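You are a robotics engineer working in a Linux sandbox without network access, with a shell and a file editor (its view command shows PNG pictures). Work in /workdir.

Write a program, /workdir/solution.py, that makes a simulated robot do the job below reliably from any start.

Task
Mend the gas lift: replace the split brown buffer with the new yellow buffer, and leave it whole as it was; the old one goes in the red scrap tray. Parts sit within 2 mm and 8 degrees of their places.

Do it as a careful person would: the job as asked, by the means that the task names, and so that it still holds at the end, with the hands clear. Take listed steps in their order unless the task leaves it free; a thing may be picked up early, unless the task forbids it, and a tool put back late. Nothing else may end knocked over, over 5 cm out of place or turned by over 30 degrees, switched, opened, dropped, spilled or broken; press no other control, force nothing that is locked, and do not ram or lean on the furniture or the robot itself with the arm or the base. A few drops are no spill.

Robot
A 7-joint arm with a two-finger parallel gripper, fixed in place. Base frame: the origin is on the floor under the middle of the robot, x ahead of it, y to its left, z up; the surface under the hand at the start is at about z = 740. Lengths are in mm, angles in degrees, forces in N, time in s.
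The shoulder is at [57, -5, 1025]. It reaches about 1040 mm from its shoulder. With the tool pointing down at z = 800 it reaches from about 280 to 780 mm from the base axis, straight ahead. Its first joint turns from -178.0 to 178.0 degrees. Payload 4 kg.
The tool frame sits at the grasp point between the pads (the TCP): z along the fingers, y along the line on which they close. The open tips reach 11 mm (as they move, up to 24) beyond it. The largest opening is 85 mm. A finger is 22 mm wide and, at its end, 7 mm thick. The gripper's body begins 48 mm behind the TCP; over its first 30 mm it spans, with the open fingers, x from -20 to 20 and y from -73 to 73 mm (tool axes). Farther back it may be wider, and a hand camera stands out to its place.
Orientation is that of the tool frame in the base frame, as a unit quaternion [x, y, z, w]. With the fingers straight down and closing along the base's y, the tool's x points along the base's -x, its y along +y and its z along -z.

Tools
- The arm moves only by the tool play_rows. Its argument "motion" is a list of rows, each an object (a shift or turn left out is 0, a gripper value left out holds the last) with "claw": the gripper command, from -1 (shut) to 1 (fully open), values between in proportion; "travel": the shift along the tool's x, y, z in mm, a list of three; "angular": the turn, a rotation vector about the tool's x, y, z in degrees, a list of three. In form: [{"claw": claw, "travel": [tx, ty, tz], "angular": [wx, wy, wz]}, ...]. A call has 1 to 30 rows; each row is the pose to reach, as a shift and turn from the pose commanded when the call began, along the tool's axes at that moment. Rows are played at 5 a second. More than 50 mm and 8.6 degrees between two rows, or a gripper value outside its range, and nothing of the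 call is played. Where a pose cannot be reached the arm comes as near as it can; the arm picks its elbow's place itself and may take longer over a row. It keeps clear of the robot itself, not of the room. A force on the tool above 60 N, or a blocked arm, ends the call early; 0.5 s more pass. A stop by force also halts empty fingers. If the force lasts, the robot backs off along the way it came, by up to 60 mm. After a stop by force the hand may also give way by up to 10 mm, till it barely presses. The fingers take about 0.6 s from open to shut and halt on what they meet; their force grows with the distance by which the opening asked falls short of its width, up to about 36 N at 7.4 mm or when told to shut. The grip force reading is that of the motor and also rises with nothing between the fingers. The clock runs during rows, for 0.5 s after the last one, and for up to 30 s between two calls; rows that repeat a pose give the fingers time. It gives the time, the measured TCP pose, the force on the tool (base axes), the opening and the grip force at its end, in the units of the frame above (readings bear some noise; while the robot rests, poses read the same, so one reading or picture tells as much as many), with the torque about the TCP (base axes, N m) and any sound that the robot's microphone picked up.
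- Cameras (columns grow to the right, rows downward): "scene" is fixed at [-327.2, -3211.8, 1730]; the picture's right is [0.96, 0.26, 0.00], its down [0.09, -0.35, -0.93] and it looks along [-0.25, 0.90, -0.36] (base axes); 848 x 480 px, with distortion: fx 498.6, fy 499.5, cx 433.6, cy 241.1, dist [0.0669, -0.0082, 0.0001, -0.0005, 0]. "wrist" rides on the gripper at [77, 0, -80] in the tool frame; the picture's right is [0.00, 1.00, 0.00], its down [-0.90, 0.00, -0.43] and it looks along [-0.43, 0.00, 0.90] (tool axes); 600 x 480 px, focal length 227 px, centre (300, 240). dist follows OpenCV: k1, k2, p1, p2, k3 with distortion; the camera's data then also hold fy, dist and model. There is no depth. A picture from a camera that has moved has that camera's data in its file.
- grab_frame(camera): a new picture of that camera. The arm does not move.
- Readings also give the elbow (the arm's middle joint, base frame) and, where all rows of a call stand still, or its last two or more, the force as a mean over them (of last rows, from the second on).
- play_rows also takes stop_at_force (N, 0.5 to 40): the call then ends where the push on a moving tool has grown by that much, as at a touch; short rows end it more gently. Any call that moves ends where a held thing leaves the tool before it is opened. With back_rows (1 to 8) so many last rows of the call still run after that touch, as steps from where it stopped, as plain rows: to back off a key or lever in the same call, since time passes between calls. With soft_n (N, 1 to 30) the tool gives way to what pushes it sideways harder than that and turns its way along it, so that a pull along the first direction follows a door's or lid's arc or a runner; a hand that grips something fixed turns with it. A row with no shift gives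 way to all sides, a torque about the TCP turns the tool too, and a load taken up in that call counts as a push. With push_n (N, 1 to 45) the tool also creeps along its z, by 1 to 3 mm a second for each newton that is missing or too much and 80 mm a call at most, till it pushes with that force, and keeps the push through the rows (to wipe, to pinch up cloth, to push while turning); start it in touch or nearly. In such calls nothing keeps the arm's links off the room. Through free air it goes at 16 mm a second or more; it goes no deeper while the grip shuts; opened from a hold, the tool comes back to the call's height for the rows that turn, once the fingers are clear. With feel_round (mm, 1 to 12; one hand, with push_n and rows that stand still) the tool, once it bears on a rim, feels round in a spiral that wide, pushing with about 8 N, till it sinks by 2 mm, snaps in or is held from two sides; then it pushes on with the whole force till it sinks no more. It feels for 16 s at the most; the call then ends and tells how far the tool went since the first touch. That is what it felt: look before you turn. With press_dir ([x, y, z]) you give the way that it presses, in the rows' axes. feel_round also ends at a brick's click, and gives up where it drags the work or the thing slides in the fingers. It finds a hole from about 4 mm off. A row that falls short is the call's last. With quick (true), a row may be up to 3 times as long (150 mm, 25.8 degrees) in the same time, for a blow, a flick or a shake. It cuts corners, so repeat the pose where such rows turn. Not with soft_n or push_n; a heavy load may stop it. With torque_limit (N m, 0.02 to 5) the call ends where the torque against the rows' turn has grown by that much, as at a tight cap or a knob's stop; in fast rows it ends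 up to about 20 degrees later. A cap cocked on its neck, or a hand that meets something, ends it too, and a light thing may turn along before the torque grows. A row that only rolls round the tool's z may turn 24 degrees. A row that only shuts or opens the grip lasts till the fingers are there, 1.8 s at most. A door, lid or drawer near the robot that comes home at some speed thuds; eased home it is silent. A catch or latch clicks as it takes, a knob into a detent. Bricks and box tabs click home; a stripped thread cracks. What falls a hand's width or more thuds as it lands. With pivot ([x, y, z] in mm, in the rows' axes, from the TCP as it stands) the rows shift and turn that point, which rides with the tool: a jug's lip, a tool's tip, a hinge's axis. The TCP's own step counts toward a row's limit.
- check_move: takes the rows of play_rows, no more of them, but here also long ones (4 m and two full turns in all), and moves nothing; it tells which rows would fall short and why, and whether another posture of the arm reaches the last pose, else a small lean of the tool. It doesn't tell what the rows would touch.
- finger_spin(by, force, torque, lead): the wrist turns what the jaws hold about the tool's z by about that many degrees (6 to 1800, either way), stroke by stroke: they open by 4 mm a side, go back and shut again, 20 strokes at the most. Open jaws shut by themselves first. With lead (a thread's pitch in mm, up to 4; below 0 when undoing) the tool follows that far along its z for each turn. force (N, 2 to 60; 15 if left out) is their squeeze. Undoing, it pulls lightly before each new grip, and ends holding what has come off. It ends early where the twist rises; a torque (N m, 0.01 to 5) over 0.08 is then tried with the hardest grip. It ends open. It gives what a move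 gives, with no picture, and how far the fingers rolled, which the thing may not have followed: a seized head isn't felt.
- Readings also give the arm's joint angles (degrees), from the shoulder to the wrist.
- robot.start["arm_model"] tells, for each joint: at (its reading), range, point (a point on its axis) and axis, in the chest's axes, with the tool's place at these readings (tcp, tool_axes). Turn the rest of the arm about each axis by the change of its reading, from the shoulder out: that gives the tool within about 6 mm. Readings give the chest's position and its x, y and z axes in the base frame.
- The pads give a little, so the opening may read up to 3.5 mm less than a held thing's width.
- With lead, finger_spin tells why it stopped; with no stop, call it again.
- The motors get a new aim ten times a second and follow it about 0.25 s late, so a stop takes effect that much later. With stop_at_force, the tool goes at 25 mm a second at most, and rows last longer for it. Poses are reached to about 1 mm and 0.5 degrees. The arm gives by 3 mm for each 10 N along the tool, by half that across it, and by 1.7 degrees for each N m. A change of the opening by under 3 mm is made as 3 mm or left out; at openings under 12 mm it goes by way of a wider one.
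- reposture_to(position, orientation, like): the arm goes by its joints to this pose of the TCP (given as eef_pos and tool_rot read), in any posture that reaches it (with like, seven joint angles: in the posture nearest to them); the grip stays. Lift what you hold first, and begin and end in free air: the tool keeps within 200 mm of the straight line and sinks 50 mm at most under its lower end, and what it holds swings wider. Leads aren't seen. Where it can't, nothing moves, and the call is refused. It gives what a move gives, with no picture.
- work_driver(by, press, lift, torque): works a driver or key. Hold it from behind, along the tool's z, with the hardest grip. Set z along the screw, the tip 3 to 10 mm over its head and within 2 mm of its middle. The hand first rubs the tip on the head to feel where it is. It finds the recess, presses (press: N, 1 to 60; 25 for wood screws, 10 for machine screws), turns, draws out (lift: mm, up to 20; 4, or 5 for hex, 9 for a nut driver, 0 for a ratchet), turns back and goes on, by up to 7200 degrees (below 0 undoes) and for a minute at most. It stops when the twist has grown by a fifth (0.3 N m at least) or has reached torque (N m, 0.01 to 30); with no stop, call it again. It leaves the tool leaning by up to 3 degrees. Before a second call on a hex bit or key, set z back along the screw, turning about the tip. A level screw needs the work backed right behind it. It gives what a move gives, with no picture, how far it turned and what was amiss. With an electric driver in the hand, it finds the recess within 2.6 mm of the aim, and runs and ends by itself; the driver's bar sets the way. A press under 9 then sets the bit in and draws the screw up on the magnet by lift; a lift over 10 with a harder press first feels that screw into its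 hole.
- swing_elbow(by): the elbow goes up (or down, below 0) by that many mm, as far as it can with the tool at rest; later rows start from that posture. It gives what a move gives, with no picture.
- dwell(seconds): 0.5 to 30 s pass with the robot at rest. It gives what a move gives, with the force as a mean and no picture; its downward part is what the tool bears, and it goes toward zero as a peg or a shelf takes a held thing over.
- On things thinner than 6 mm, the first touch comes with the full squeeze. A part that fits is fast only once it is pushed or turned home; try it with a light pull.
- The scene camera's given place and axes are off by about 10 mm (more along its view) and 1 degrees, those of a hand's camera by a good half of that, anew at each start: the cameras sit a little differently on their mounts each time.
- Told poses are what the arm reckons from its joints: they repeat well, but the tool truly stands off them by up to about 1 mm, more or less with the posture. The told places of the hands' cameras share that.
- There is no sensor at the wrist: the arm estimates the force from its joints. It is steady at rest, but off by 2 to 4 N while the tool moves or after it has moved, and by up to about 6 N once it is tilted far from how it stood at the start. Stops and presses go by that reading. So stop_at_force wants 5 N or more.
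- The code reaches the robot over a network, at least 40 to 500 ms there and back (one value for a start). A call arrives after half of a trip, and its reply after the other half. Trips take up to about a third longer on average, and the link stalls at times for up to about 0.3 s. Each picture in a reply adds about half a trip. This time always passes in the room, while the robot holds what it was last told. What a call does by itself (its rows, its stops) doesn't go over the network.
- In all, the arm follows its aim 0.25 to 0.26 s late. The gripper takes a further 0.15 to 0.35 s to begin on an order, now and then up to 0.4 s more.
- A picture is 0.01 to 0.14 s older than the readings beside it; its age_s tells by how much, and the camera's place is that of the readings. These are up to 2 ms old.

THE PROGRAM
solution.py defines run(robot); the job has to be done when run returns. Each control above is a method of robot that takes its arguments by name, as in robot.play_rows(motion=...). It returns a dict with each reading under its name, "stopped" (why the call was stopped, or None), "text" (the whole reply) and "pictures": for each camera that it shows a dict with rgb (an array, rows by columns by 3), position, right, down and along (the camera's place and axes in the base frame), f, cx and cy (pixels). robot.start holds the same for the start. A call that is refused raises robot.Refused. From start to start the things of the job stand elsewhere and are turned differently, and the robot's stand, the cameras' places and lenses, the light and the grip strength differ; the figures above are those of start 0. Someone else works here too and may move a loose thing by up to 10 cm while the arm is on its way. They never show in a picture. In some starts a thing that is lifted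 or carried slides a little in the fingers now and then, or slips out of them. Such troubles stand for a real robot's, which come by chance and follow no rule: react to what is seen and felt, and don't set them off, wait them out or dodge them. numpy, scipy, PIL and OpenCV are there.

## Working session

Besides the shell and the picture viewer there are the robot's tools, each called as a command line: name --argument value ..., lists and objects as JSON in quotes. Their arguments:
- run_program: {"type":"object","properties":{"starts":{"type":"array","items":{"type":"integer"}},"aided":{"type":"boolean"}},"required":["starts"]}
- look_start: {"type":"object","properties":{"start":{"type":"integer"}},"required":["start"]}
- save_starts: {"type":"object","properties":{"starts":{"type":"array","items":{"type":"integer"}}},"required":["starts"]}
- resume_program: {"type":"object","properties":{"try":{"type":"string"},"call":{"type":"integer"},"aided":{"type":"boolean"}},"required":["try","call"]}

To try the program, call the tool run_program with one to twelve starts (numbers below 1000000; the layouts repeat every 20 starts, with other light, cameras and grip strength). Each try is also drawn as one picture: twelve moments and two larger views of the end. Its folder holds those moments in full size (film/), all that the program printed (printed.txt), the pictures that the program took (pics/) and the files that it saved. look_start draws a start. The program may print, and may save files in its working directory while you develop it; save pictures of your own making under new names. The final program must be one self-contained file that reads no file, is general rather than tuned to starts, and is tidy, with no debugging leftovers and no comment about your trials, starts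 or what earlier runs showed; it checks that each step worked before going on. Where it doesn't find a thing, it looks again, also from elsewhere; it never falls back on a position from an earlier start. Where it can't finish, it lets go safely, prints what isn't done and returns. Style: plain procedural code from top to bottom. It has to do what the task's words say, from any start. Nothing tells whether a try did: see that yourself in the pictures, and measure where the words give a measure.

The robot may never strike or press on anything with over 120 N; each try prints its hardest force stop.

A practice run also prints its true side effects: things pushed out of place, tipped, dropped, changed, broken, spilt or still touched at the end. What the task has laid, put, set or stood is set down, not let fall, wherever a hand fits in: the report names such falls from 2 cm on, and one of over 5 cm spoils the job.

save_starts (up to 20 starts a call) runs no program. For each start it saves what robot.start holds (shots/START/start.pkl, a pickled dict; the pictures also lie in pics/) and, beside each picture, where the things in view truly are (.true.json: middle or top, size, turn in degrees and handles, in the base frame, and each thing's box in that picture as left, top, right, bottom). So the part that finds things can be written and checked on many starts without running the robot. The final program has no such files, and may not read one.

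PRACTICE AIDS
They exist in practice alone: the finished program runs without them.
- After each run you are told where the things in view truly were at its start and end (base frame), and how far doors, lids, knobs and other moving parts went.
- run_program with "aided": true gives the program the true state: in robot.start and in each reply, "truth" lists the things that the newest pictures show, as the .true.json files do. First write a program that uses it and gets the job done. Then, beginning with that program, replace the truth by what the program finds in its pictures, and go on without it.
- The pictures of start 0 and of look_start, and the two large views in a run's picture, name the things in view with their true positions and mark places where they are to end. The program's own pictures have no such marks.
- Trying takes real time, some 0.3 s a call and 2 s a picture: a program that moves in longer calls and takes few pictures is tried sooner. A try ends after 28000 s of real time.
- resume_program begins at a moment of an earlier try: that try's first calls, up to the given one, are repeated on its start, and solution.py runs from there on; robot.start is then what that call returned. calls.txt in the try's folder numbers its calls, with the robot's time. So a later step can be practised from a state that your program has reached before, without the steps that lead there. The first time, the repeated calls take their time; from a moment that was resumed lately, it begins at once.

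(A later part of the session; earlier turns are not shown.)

```bash
cd /workdir; ls runs | tail -5; cat dev/main.py
```

```text
015_start4
015_start7
015_start8
016_start3
017_start3
"""Mends the gas lift: swaps the split brown buffer for the yellow one and puts the lift together again.

The cap, the outer tube and the bearing (washer, ball cage, washer) come off in turn, the buffers
are exchanged, and everything goes back in the reverse order. The bearing waits on the pegs of the
parking board, the cap and the tube on free table.

Things are found with the wrist camera, by fitting their outlines to the edges in a picture.
A pose is [x, y, z, rotation vector] of the middle of a thing's top, in the base frame (mm, degrees).
"""
import cv2
import numpy as np
from scipy.ndimage import binary_opening, map_coordinates
from scipy.optimize import least_squares
from scipy.spatial.transform import Rotation

# Heights
TABLE = 740
BUFFER_SEAT, TUBE_SEAT, BEARING_SEAT, CAP_SEAT = TABLE + 110, TABLE + 52, TABLE + 160, TABLE + 173
PIN_TIP = TABLE + 184
BOARD_TOP, PEG_SEAT, PEG_TIP = TABLE + 14, TABLE + 26, TABLE + 38
TRAY_FLOOR = TABLE + 4
CRUISE = TABLE + 235    # the hand passes over the lift
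HIGH = TABLE + 330      # the hand passes over everything on the table

# The arm and the hand
SHOULDER = np.array([60., 0, 1025])
REACH = 728             # from the shoulder to the wrist
WRIST = 309.5           # from the wrist to the TCP
TIPS = 24               # from the TCP to the fingertips
DOWN = np.diag([-1., 1, -1])
HOME_YAW = -90          # keeps the last joint in the middle of its range
HAND = np.array([[x, side * y, -back] for side in (-1, 1) for back, xs, ys in (
    (-TIPS, (-11, 0, 11), (20, 30)), (10, (-15, 0, 15), (25, 40, 55)), (48, (-20, 0, 20), (0, 25, 50, 73)),
    (60, (40, 60, 80, 100), (0, 22, 45)), (78, (-45, -30), (0, 25))) for x in xs for y in ys], float)

# Places to look from, and the table as a grid
LOOKOUTS = [(560, -60), (560, 60), (560, 180), (540, 300)]
MORE_LOOKOUTS = [(420, 420), (420, 200), (420, -20), (420, -240), (620, -280), (700, -120), (700, 60)]
CELLS = np.stack(np.meshgrid(np.arange(200., 1100, 10), np.arange(-500., 700, 10), indexing='ij'), -1)

# How the colour changes from outside to inside an outline; ANY takes every change
BLUE, YELLOW, WARM, DARK, ANY = (-1, 0, 1), (.6, .4, -1), (1, -1, 0), (-.3, -.4, -.3), None

PEGS = (-55, 0, 55)     # along the board
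BEARING = ('washer', 'cage', 'washer')
PILES = [BEARING[:1], BEARING[:2], BEARING, BEARING[1:2], BEARING[1:]]

state = {}


class Setback(Exception):
    """A step went wrong in a way that another attempt may put right."""


class Unfinished(Exception):
    """The job cannot go on."""


# ---------------------------------------------------------------- shapes

def rings(diameter, *heights):
    angles = np.linspace(0, 2 * np.pi, 48, endpoint=False)
    return np.array([[diameter / 2 * np.cos(a), diameter / 2 * np.sin(a), z] for z in heights for a in angles])


def corners(length, width, *heights):
    return np.array([[x * length / 2, y * width / 2, z] for x in (-1, 1) for y in (-1, 1) for z in heights])


def is_yellow(red, blue, light):
    return (red > .12) & (blue < -.45)


def pile_shape(discs):
    """Bearing discs lying on each other, from the bottom up."""
    height = sum(4 if disc == 'cage' else 2.5 for disc in discs)
    if discs[-1] == 'cage':
        outlines, colour = [(rings(23.1, -.3, -height), ANY), (rings(23.1, -.3, -3.2), YELLOW)], is_yellow
    else:
        outlines = [(rings(23.5, 0, -height), ANY)]
        colour = lambda red, blue, light: (abs(red - .1) < .06) & (abs(blue - .1) < .06) & (light > .45)
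    return dict(outlines=outlines, colour=colour, size=(24, 24), height=height, grip=14 - height, seat=BEARING_SEAT)


# colour: a test on the logs of red and blue over green and on the lightness, all relative to the table.
# grip: the TCP's height over the top when gripping.  seat: the height of the bottom when on the lift.
THINGS = {
    'cap': dict(outlines=[(rings(18.5, 0, -13.7), BLUE)],
                colour=lambda red, blue, light: (red < -.15) & (blue > .43),
                size=(19, 19), height=14, grip=12, seat=CAP_SEAT),
    'tube': dict(outlines=[(np.vstack([rings(42, 0), rings(49, -30, -100), rings(47, -120)]), DARK),
                           (rings(9, 0), DARK)],
                 colour=lambda red, blue, light: (light < .45) & (red < .3) & (abs(blue) < .22),
                 size=(49, 49), height=120, grip=-24, seat=TUBE_SEAT),
    'old buffer': dict(outlines=[(rings(23.2, -1, -21), WARM), (rings(12.8, -1), DARK)],
                       colour=lambda red, blue, light: (abs(red - .45) < .15) & (blue > -.3) & (light < .62),
                       size=(24, 24), height=22, grip=7, seat=BUFFER_SEAT),
    'new buffer': dict(outlines=[(rings(23.4, -1, -21), YELLOW), (rings(12.8, -1), DARK)], colour=is_yellow,
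                       size=(24, 24), height=22, grip=7, seat=BUFFER_SEAT),
    'board': dict(outlines=[(corners(56, 170, 0, -14), WARM)],
                  colour=lambda red, blue, light: (abs(red - .32) < .14) & (abs(blue + .2) < .13) & (light > .35),
                  size=(56, 170), height=14),
    'tray': dict(outlines=[(np.vstack([corners(100, 130, 0), corners(92, 122, -35)]), WARM)],
                 colour=lambda red, blue, light: red > .6,
                 size=(100, 130), height=35),
    **{discs: pile_shape(discs) for discs in PILES},
}


def turn(rotation_vector):
    return Rotation.from_rotvec(rotation_vector, degrees=True).as_matrix()


def turn_between(axes, other):
    return Rotation.from_matrix(axes.T @ other).as_rotvec(degrees=True)


def upright(xy, z, yaw=0):
    return np.array([xy[0], xy[1], z, 0, 0, yaw], float)


def posed(points, pose):
    return np.asarray(points, float) @ turn(pose[3:]).T + pose[:3]


def gap(a, b):
    """Level distance."""
    return np.linalg.norm(np.asarray(a)[..., :2] - np.asarray(b)[..., :2], axis=-1)


def covers(pose, size, xy, margin=0):
    local = (np.asarray(xy)[..., :2] - pose[:2]) @ turn(pose[3:])[:2, :2]
    return np.all(np.abs(local) <= np.array(size) / 2 + margin, axis=-1)


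def grid(xs, ys, zs):
    return np.stack(np.meshgrid(xs, ys, zs, indexing='ij'), -1).reshape(-1, 3).astype(float)


# ---------------------------------------------------------------- pictures

def camera(view, mount=None):
    """The camera's place and axes, corrected for how it sits on its mount."""
    mount = state['mount'] if mount is None else mount
    return view['place'] + view['axes'] @ mount[:3], view['axes'] @ turn(mount[3:6])


def project(view, points, mount=None):
    place, axes = camera(view, mount)
    local = (points - place) @ axes
    return view['f'] * local[..., :2] / np.maximum(local[..., 2:], 1) + view['middle']


def on_plane(view, pixels, z):
    place, axes = camera(view)
    rays = (pixels - view['middle']) / view['f'] @ axes[:, :2].T + axes[:, 2]
    return place + rays * (z - place[2]) / np.minimum(rays[..., 2:], -1e-3)


def in_picture(view, pixels):
    return np.all((pixels > 3) & (pixels < np.array(view['rgb'].shape[1::-1]) - 4), axis=-1)


def colours_at(view, pixels):
    where = [pixels[..., 1], pixels[..., 0]]
    return np.stack([map_coordinates(view['rgb'][..., k], where, order=1, mode='nearest') for k in range(3)], -1)


def tints(rgb):
    rgb = rgb + .03
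    return np.log(rgb[..., 0] / rgb[..., 1]), np.log(rgb[..., 2] / rgb[..., 1]), rgb.mean(-1)


def look():
    """Takes a wrist picture, with colours relative to the table's."""
    picture = state['robot'].grab_frame(camera='wrist')['pictures']['wrist']
    rgb = picture['rgb'].astype(np.float32)
    if 'table colour' not in state:
        rows, columns = rgb.shape[:2]
        state['table colour'] = np.median(rgb[:rows // 2, columns // 4:-columns // 4], axis=(0, 1))
    axes = np.array([picture['right'], picture['down'], picture['along']], float).T
    view = dict(rgb=rgb / state['table colour'], f=picture['f'], middle=np.array([picture['cx'], picture['cy']]),
                place=np.array(picture['position'], float), axes=Rotation.from_matrix(axes).as_matrix(),
                tcp=state['tcp'], tool=state['axes'])
    if 'tcp from camera' in state:
        state['tcp'] = view['tcp'] = view['place'] + view['axes'] @ state['tcp from camera']
        note_table(view)
    return view


def note_table(view):
    """Marks the cells where the picture shows bare table."""
    pixels = project(view, np.dstack([CELLS, np.full(CELLS.shape[:2], TABLE)]))
    red, blue, light = tints(colours_at(view, pixels))
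    state['bare'] |= in_picture(view, pixels) & (abs(red + blue) < .09) & (abs(red - blue) < .09) & (light > .5)


def outline(view, points, pose):
    """Points along a convex shape's outline as the camera sees it, and their normals in the picture."""
    pixels = project(view, posed(points, pose))
    hull = cv2.convexHull(pixels.astype(np.float32), returnPoints=False).ravel()
    hull = np.append(hull, hull[0])
    sides = np.diff(pixels[hull], axis=0)
    lengths = np.linalg.norm(sides, axis=1) + 1e-9
    run = np.append(0, np.cumsum(lengths))
    along = (np.arange(90) + .5) / 90 * run[-1]
    side = np.searchsorted(run, along) - 1
    share = ((along - run[side]) / lengths[side])[:, None]
    samples = points[hull[side]] * (1 - share) + points[hull[side + 1]] * share
    return samples, sides[side, ::-1] * [1, -1] / lengths[side, None]


def contrast(view, pixels, normals, change, light_axes):
    inner, outer = colours_at(view, pixels - normals), colours_at(view, pixels + normals)
    step = (inner - outer) / (np.mean(inner + outer, light_axes, keepdims=True) / 2 + .35)
    return np.linalg.norm(step, axis=-1) / 1.7 if change is ANY else step @ change


def edges_near(view, outlines, pose, reach):
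    """For each outline point the best edge within reach pixels, and a weight for how clear it is."""
    offsets = np.arange(-reach, reach + .1, .25)
    columns = []
    for points, change in outlines:
        samples, normals = outline(view, points, pose)
        pixels = project(view, posed(samples, pose))
        strength = contrast(view, pixels[:, None] + offsets[:, None] * normals[:, None], normals[:, None],
                            change, (1, 2))
        peak = np.argmax(strength * np.exp(-(offsets / reach) ** 2 / 2), axis=1)
        best = strength[np.arange(len(peak)), peak]
        crest = (abs(offsets - offsets[peak, None]) <= 1.5) * np.maximum(strength - .7 * best[:, None], 1e-9)
        edges = pixels + normals * (crest @ offsets / crest.sum(1))[:, None]
        weights = np.clip(best / .15, 0, 1) * (abs(offsets[peak]) < reach - .2) * in_picture(view, pixels)
        columns.append((samples, normals, edges, weights))
    return [np.concatenate(column) for column in zip(*columns)]


def misfit(view, seen, pose, mount=None):
    samples, normals, edges, _ = seen
    return np.sum((project(view, posed(samples, pose), mount) - edges) * normals, axis=1)


def best_shift(view, outlines, pose, shifts):
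    """The pose, moved by that one of the shifts which lays the outlines on the most edges."""
    score = 0
    for points, change in outlines:
        samples, normals = outline(view, points, pose)
        pixels = project(view, posed(samples, pose) + shifts[:, None])
        score = score + np.tanh(contrast(view, pixels, normals, change, -1) / .2).mean(1)
    return pose + np.append(shifts[np.argmax(score)], [0, 0, 0])


def fit(view, outlines, guess, freedom, reaches=(2, 2)):
    """Refines a pose. freedom: how far each of its six values may be off. Also gives the share that matches."""
    pose, freedom = guess.copy(), np.array(freedom, float)
    free = freedom > 0
    for reach in reaches:
        seen = edges_near(view, outlines, pose, reach)

        def residuals(values):
            pose[free] = values
            return np.append(misfit(view, seen, pose) * seen[3], (values - guess[free]) / freedom[free] / 2)

        pose[free] = least_squares(residuals, pose[free], loss='cauchy', f_scale=reach / 5, max_nfev=15).x
    return pose, np.mean(seen[3] * (abs(misfit(view, seen, pose)) < .8))


def patches(view, name):
    """The pixels of each patch of a thing's colour."""
    mask = THINGS[name]['colour'](*tints(cv2.GaussianBlur(view['rgb'], (0, 0), .8)))
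    if name == 'tube':      # as black as the hand, which fills the lower rows
        mask[int(project(view, view['tcp'] + view['tool'] @ [11, 0, TIPS])[1]):] = False
    count, labels, stats, _ = cv2.connectedComponentsWithStats(binary_opening(mask).astype(np.uint8))
    return [np.argwhere(labels == k)[:, ::-1] for k in range(1, count) if stats[k, cv2.CC_STAT_AREA] >= 20]


def sightings(view, name, top):
    """Poses and match of all that looks like the thing, if its top is at this height."""
    thing, found = THINGS[name], []
    is_box = name in ('board', 'tray')
    for pixels in patches(view, name):
        points = on_plane(view, pixels, top - min(thing['height'] / 4, 20))[:, :2]
        middle, sides, angle = cv2.minAreaRect(points.astype(np.float32))
        if not .3 < sides[0] * sides[1] / np.prod(thing['size']) < 4:
            continue
        if is_box:
            guess = upright(middle, top, (angle + 90 * (sides[0] > sides[1]) + 90) % 180 - 90)
        else:
            guess = upright(middle, top)
        span = np.linspace(-1, 1, 13) * min(thing['size'][0] / 3, 16)
        guess = best_shift(view, thing['outlines'], guess, grid(span, span, [0]))
        found.append(fit(view, thing['outlines'], guess, [5, 5, 0, 0, 0, 5 * is_box], (5, 3, 2)))
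    return found


def support(name, xy):
    """The height at which a thing stands if it is at this place."""
    if name not in ('board', 'tray'):
        if gap(xy, state['lift']) < 20:
            return THINGS[name]['seat']
        for base, height in (('board', BOARD_TOP), ('tray', TRAY_FLOOR)):
            if base in state['at'] and covers(state['at'][base], THINGS[base]['size'], xy):
                return height
    return TABLE


def on_lift(view, name):
    """The pose of the cap, tube or a buffer if it is seated on the lift, else None."""
    thing = THINGS[name]
    seated = upright(state['lift'], thing['seat'] + thing['height'])
    pose, match = fit(view, thing['outlines'][:1], seated, [1, 0, 3, 0, 0, 0], (3, 2))
    face = posed(rings(.72 * thing['size'][0], 0), pose)
    coloured = np.mean(thing['colour'](*tints(colours_at(view, project(view, face)))))
    return pose if match > .3 and coloured > .3 and abs(pose[2] - seated[2]) < 2 else None


def recognise(view, name):
    """Looks for a loose thing in a picture and notes its pose. Tells whether it is there."""
    thing, last = THINGS[name], state['at'].get(name)
    found = []
    if last is not None and name in ('board', 'tray'):
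        found = [fit(view, thing['outlines'], last, [5, 5, 0, 0, 0, 3], (4, 2.5, 2))]
    if not found or found[0][1] < .5:
        found = [(pose, match) for base in (TABLE, BOARD_TOP)
                 for pose, match in sightings(view, name, base + thing['height'])
< truncated lines 331-492 >
    if room[best] < 80:
        raise Unfinished('there is no free place on the table')
    return spots[best]


# ---------------------------------------------------------------- finding, taking and placing

def search_for(name):
    """Looks for a thing from high up: at its last place, then from all lookouts."""
    last = state['at'].get(name)
    for xy in ([] if last is None else [last[:2] - (0, 90), last[:2] - (0, 190)]) + LOOKOUTS + MORE_LOOKOUTS:
        travel(xy, HIGH)
        if recognise(look(), name):
            return
    raise Unfinished(f'{name} is nowhere to be seen')


def come_over(name, plan):
    """Brings the hand low over a loose thing, following it if it has been moved.

    plan(pose) gives the TCP's place for the job, the height to look from and the yaw.
    """
    for _ in range(5):
        tcp, low, yaw = plan(state['at'][name])
        if state['held']:
            carry(tcp, yaw)
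        else:
            travel(tcp, CRUISE, yaw)
        for z in (low, None):
            before, view = state['at'][name], look()
            if not recognise(view, name):
                search_for(name)
                break
            if gap(before, state['at'][name]) > 12:
                break
            if z is None:
                return view
            move(plan(state['at'][name])[0], z)
    raise Setback(f'{name} does not stay in sight')


def take(name, pose):
    """Grips a part from just above it and notes how it sits in the fingers."""
    thing = THINGS[name]
    if move(pose, pose[2] + thing['grip'], pace=5, force=10):
        raise Setback(f'the fingers met something beside {name}')
    set_fingers(0)
    if abs(state['width'] - thing['size'][0]) > 3.5:
        raise Setback(f'the fingers did not close on {name}')
    state['at'].pop(name, None)
    state['held'], state['tilt'] = name, (turn([0, 0, state['yaw']]) @ DOWN).T @ state['axes']
    view = look()
    seen, match = fit(view, thing['outlines'], pose, [1, 1, 0, 0, 0, 0], (3, 2))
    state['grasp'] = state['axes'].T @ ((seen if match > .4 else pose)[:3] - state['tcp'])


def opening_for(name):
    return THINGS[name]['size'][0] + 18


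def look_at_lift(name):
    """A picture from over the lift, with the fingers ready for this part."""
    travel(state['lift'], opening=opening_for(name))
    move(state['lift'], CRUISE - 15)
    return look()


def fetch(name):
    """Grips the cap, the tube or a buffer, wherever it stands. Tells whether that is on the lift."""
    thing = THINGS[name]
    if gap(state['at'][name], state['lift']) < 60:
        pose = on_lift(look_at_lift(name), name)
        if pose is not None:
            take(name, upright(state['lift'], thing['seat'] + thing['height']))
            return True

    def plan(pose):
        tcp = pose[:3] + (0, 0, thing['grip'])
        return tcp, pose[2] + 45, clear_yaw(tcp, name)

    set_fingers(opening_for(name))
    come_over(name, plan)
    take(name, state['at'][name])
    return False


def release():
    name, state['held'] = state['held'], None
    set_fingers(opening_for(name))
    state['tilt'] = np.eye(3)


def set_down(floor):
    """Lowers the held part until it touches, and lets it go."""
    name = state['held']
    move(z=floor + hang() + 16)
    if not move(z=floor + hang() - 12, pace=2, force=6):
        raise Unfinished(f'{name} did not touch down')
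    state['at'][name] = upright(state['tcp'] + state['axes'] @ state['grasp'], floor + THINGS[name]['height'])
    release()


def park(near):
    """Stands the held part on free table."""
    name = state['held']
    carry(free_spot(near))
    set_down(TABLE)
    move(z=state['at'][name][2] + 55)
    if not recognise(look(), name):
        raise Setback(f'{name} does not stand where it was put')


def thread(aim, tip, seat, force):
    """Lowers the held part over a pin to its seat and lets it go. aim(view) gives the pin's place."""
    name = state['held']
    height = THINGS[name]['height']
    for nudge in ((0, 0), (0, 0), (0, 1), (0, -1), (1, 0), (-1, 0), (0, 2), (0, -2)):
        for _ in range(5):
            view = look()
            pose = held_pose(view)
            error = np.append(aim(view)[:2] + nudge, tip + 5 + height) - pose[:3]
            if np.hypot(*error[:2]) < .4 and abs(error[2]) < 3:
                break
            move(state['tcp'] + error, state['tcp'][2] + error[2], pace=15)
        above = state['tcp'][2]
        bottom = above - (pose[2] - height - seat)
        if above - bottom < 40 or not move(z=bottom + 20, pace=5, force=force):
            move(z=bottom - 1, pace=2, force=force)
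        if held_pose(look())[2] - height < seat + 4:
            return release()
        move(z=above + 5, pace=10)
    raise Unfinished(f'{name} does not go on')


def thread_on_lift(force):
    carry(state['lift'])
    thread(lambda view: state['lift'], PIN_TIP, THINGS[state['held']]['seat'], force)


def peg_place(peg):
    return posed([0, PEGS[peg], 0], state['at']['board'])


def come_over_peg(peg, low):
    return come_over('board', lambda pose: (peg_place(peg), low, HOME_YAW))


def thread_on_peg(peg, seat, force):
    def aim(view):
        if not recognise(view, 'board'):
            come_over_peg(peg, PEG_TIP + 16 + hang())
        return peg_place(peg)

    come_over_peg(peg, PEG_TIP + 16 + hang())
    thread(aim, PEG_TIP, seat, force)


def pile_on_lift():
    state['on lift'], pose = pile_at(look_at_lift(BEARING), state['lift'], BEARING_SEAT, .5, state['on lift'])
    return state['on lift'], pose


def pile_on_peg(peg, view):
    state['on pegs'][peg], pose = pile_at(view, peg_place(peg), PEG_SEAT, 1.5, state['on pegs'][peg])
    return state['on pegs'][peg], pose


def park_pile():
    """Puts the held discs on a free peg."""
    if all(state['on pegs']):
        raise Unfinished('no peg is free')
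    peg = state['on pegs'].index(())
    discs = state['held']
    thread_on_peg(peg, PEG_SEAT, 6)
    state['on pegs'][peg] = discs
    move(z=PEG_SEAT + 55)
    if not pile_on_peg(peg, look())[0]:
        raise Setback('the discs are not on their peg')


# ---------------------------------------------------------------- the steps of the job

def find_lift(views):
    """The cap on the lift is the blue thing that is seen at the same place from two lookouts."""
    seen = [(k, pose) for k, view in enumerate(views)
            for pose, match in sightings(view, 'cap', CAP_SEAT + THINGS['cap']['height']) if match > .45]
    groups = [[(k, other) for k, other in seen if gap(pose, other) < 12] for _, pose in seen]
    group = max(groups, key=len, default=[])
    return [(views[k], pose) for k, pose in group] if len({k for k, _ in group}) > 1 else []


def calibrate(shots):
    """Finds how the camera sits on the hand, from views of the cap. Tells whether they agree."""
    outlines = THINGS['cap']['outlines']
    views, poses = zip(*shots)
    values = np.concatenate([state['mount'], np.mean(poses, axis=0)[:2], [0]])
    for _ in range(3):
        seen = [edges_near(view, outlines, pose, 2.5) for view, pose in zip(views, poses)]

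        def residuals(values):
            cap = upright(values[6:8], poses[0][2])
            misfits = [(misfit(view, edges, cap, values) + values[8]) * edges[3] for view, edges in zip(views, seen)]
            return np.concatenate(misfits + [values[:3] / 5, values[3:6] * 2])

        result = least_squares(residuals, values, loss='soft_l1', f_scale=.6)
        values = result.x
        state['mount'] = values[:6]
        poses = [upright(values[6:8], poses[0][2])] * len(views)
    # The TCP's readings are a fixed vector in the camera's axes from its place, and a small level shift.
    terms = np.vstack([np.hstack([view['axes'], np.eye(3)[:, :2]]) for view in views])
    spans = np.concatenate([view['tcp'] - view['place'] for view in views])
    state['tcp from camera'] = np.linalg.lstsq(terms, spans, rcond=None)[0][:3]
    state['lift'] = fit(views[-1], outlines, poses[0], [1, 1, 0, 0, 0, 0])[0][:2]
    return np.median(abs(result.fun)) < .5


def survey():
    start = np.append(LOOKOUTS[0], HIGH)
    state['axes'] = attitude(start, HOME_YAW)
    reply = state['robot'].reposture_to(position=start.tolist(), like=[-7, 30, 0, 65, 0, 85, 97],
                                        orientation=Rotation.from_matrix(state['axes']).as_quat().tolist())
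    state['tcp'], state['yaw'] = np.array(reply['eef_pos'], float), HOME_YAW
    state.pop('tcp from camera', None)
    views, shots = [], []
    for xy in LOOKOUTS + MORE_LOOKOUTS:
        move(xy, HIGH, opening=85)
        views.append(look())
        if len(views) >= len(LOOKOUTS):
            shots = find_lift(views)
            if shots:
                break
    else:
        raise Unfinished('the lift is nowhere to be seen')
    cap = shots[0][1]
    for shift, rise, yaw in (((0, -110), 25, -90), ((-20, 0), -10, -30), ((35, -30), -10, -115),
                             ((0, 0), -10, -205), ((-50, -20), 35, -150), ((0, 0), -15, -90)):
        travel(cap[:2] + shift, CRUISE + rise, yaw)
        views.append(look())
        near = [pose for pose, match in sightings(views[-1], 'cap', cap[2]) if gap(pose, cap) < 35]
        if not near:
            raise Setback('the cap is not where it seemed to be')
        shots.append((views[-1], near[0]))
    if not calibrate(shots):
        raise Setback('the views of the cap do not agree')
    for view in views:
        note_table(view)
    for name in ('cap', 'tube', 'old buffer'):
        state['at'][name] = upright(state['lift'], THINGS[name]['seat'] + THINGS[name]['height'])
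    for name in ('board', 'tray', 'new buffer'):
        if not any(recognise(view, name) for view in views):
            search_for(name)


def take_cap_off():
    if fetch('cap'):
        move(z=state['tcp'][2] + 18, pace=3)
    park(state['lift'])


def take_tube_off():
    """Grease holds the top washer in the tube until that is let go, so the tube is stood over a peg."""
    if fetch('tube'):
        # The ball cage clings as well at first: it is given time to drop back while the pin still guides it.
        move(z=state['tcp'][2] + 10, pace=2)
        state['robot'].dwell(seconds=10)
        move(z=PIN_TIP + 16 + hang())
        held_pose(look())
    thread_on_peg(0, BOARD_TOP, 6)
    state['at']['tube'] = upright(peg_place(0), BOARD_TOP + THINGS['tube']['height'])
    state['on pegs'][0] = BEARING[2:]
    state['robot'].dwell(seconds=1)


def park_tube():
    fetch('tube')
    park(peg_place(0))


def take_bearing_off():
    for _ in range(4):
        discs, pose = pile_on_lift()
        if not discs:
            return
        take(discs, pose)
        state['on lift'] = ()
        move(z=PIN_TIP + 5 + hang(), pace=8)
        park_pile()
    raise Unfinished('the bearing does not come off')


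def scrap_old_buffer():
    if fetch('old buffer'):
        move(z=PIN_TIP + 16 + hang(), pace=12)
        held_pose(look())

    def plan(tray):
        tcp = np.append(tray[:2], TRAY_FLOOR + hang())
        yaw = clear_yaw(tcp)
        tcp[:2] -= TIPS * attitude(tcp, yaw)[:2, 2]
        return tcp, tray[2] + 50 + hang(), yaw

    come_over('tray', plan)
    move(plan(state['at']['tray'])[0])
    set_down(TRAY_FLOOR)
    move(z=TRAY_FLOOR + 110)
    view = look()
    middles = [on_plane(view, pixels.mean(0), TRAY_FLOOR + 12) for pixels in patches(view, 'old buffer')]
    if not any(covers(state['at']['tray'], THINGS['tray']['size'], middle, -12) for middle in middles):
        raise Setback('the old buffer is not in the tray')


def put_on_lift(name, force):
    fetch(name)
    thread_on_lift(force)
    state['at'][name] = upright(state['lift'], THINGS[name]['seat'] + THINGS[name]['height'])
    if on_lift(look_at_lift(name), name) is None:
        raise Setback(f'{name} is not seated')


def fit_new_buffer():
    put_on_lift('new buffer', 10)


def put_bearing_back():
    for _ in range(8):
        discs, _ = pile_on_lift()
        if discs == BEARING:
            return
        if discs != BEARING[:len(discs)]:
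            take_bearing_off()
            continue
        wanted = BEARING[len(discs):]
        for peg in reversed(range(len(PEGS))):
            if state['on pegs'][peg]:
                pile, pose = pile_on_peg(peg, come_over_peg(peg, PEG_SEAT + 55))
                if pile and pile == wanted[:len(pile)]:
                    take(pile, pose)
                    state['on pegs'][peg] = ()
                    move(z=PEG_TIP + 5 + hang(), pace=8)
                    thread_on_lift(6)
                    state['on lift'] = discs + pile
                    break
        else:
            raise Unfinished(f'a {wanted[0]} is missing')
    raise Unfinished('the bearing does not go together')


def put_tube_back():
    put_on_lift('tube', 10)


def put_cap_back():
    put_on_lift('cap', 8)


def press_cap_home():
    """Presses on the cap with the shut fingertips until it snaps."""
    top = CAP_SEAT + THINGS['cap']['height']
    travel(state['lift'], CRUISE, opening=0)
    look()
    move(state['lift'], top + TIPS + 8)
    move(z=top + TIPS - 6, pace=2, force=8)
    reply = play([{'claw': -1}] * 12, state['axes'], push_n=45)
    move(z=CRUISE + 10)
    if 'snap' not in reply['text']:
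        raise Setback('the cap did not snap home')
    if on_lift(look_at_lift('cap'), 'cap') is None:
        raise Setback('the cap is not seated')


def back_off():
    """Opens the empty hand and lifts it clear."""
    state['tilt'] = np.eye(3)
    set_fingers(min(max(state['width'] + 15, 45), 85))
    move(z=max(CRUISE, state['tcp'][2]))


def persist(step):
    for _ in range(4):
        try:
            return step()
        except Setback as setback:
            reason = str(setback)
            if state['held']:
                continue
            back_off()
    raise Unfinished(reason)


def let_go_safely():
    try:
        if state['held']:
            park(state['tcp'])
        back_off()
    except (Setback, Unfinished, state['robot'].Refused) as trouble:
        print(f'Could not get clear: {trouble}.')


def run(robot):
    state.clear()
    state.update({'robot': robot, 'mount': np.zeros(6), 'bare': np.zeros(CELLS.shape[:2], bool), 'at': {},
                  'held': None, 'tilt': np.eye(3), 'on lift': BEARING[:2], 'on pegs': [()] * len(PEGS)})
    steps = [survey, take_cap_off, take_tube_off, park_tube, take_bearing_off, scrap_old_buffer,
             fit_new_buffer, put_bearing_back, put_tube_back, put_cap_back, press_cap_home]
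    for done, step in enumerate(steps):
        try:
            persist(step)
        except (Unfinished, robot.Refused) as trouble:
            let_go_safely()
            left = ', '.join(step.__name__.replace('_', ' ') for step in steps[done:])
            print(f'Stopped because {trouble}. Not done: {left}.')
            return
    move(z=HIGH, opening=85)
    print('The gas lift has its new buffer and is whole again; the old buffer is in the scrap tray.')
```

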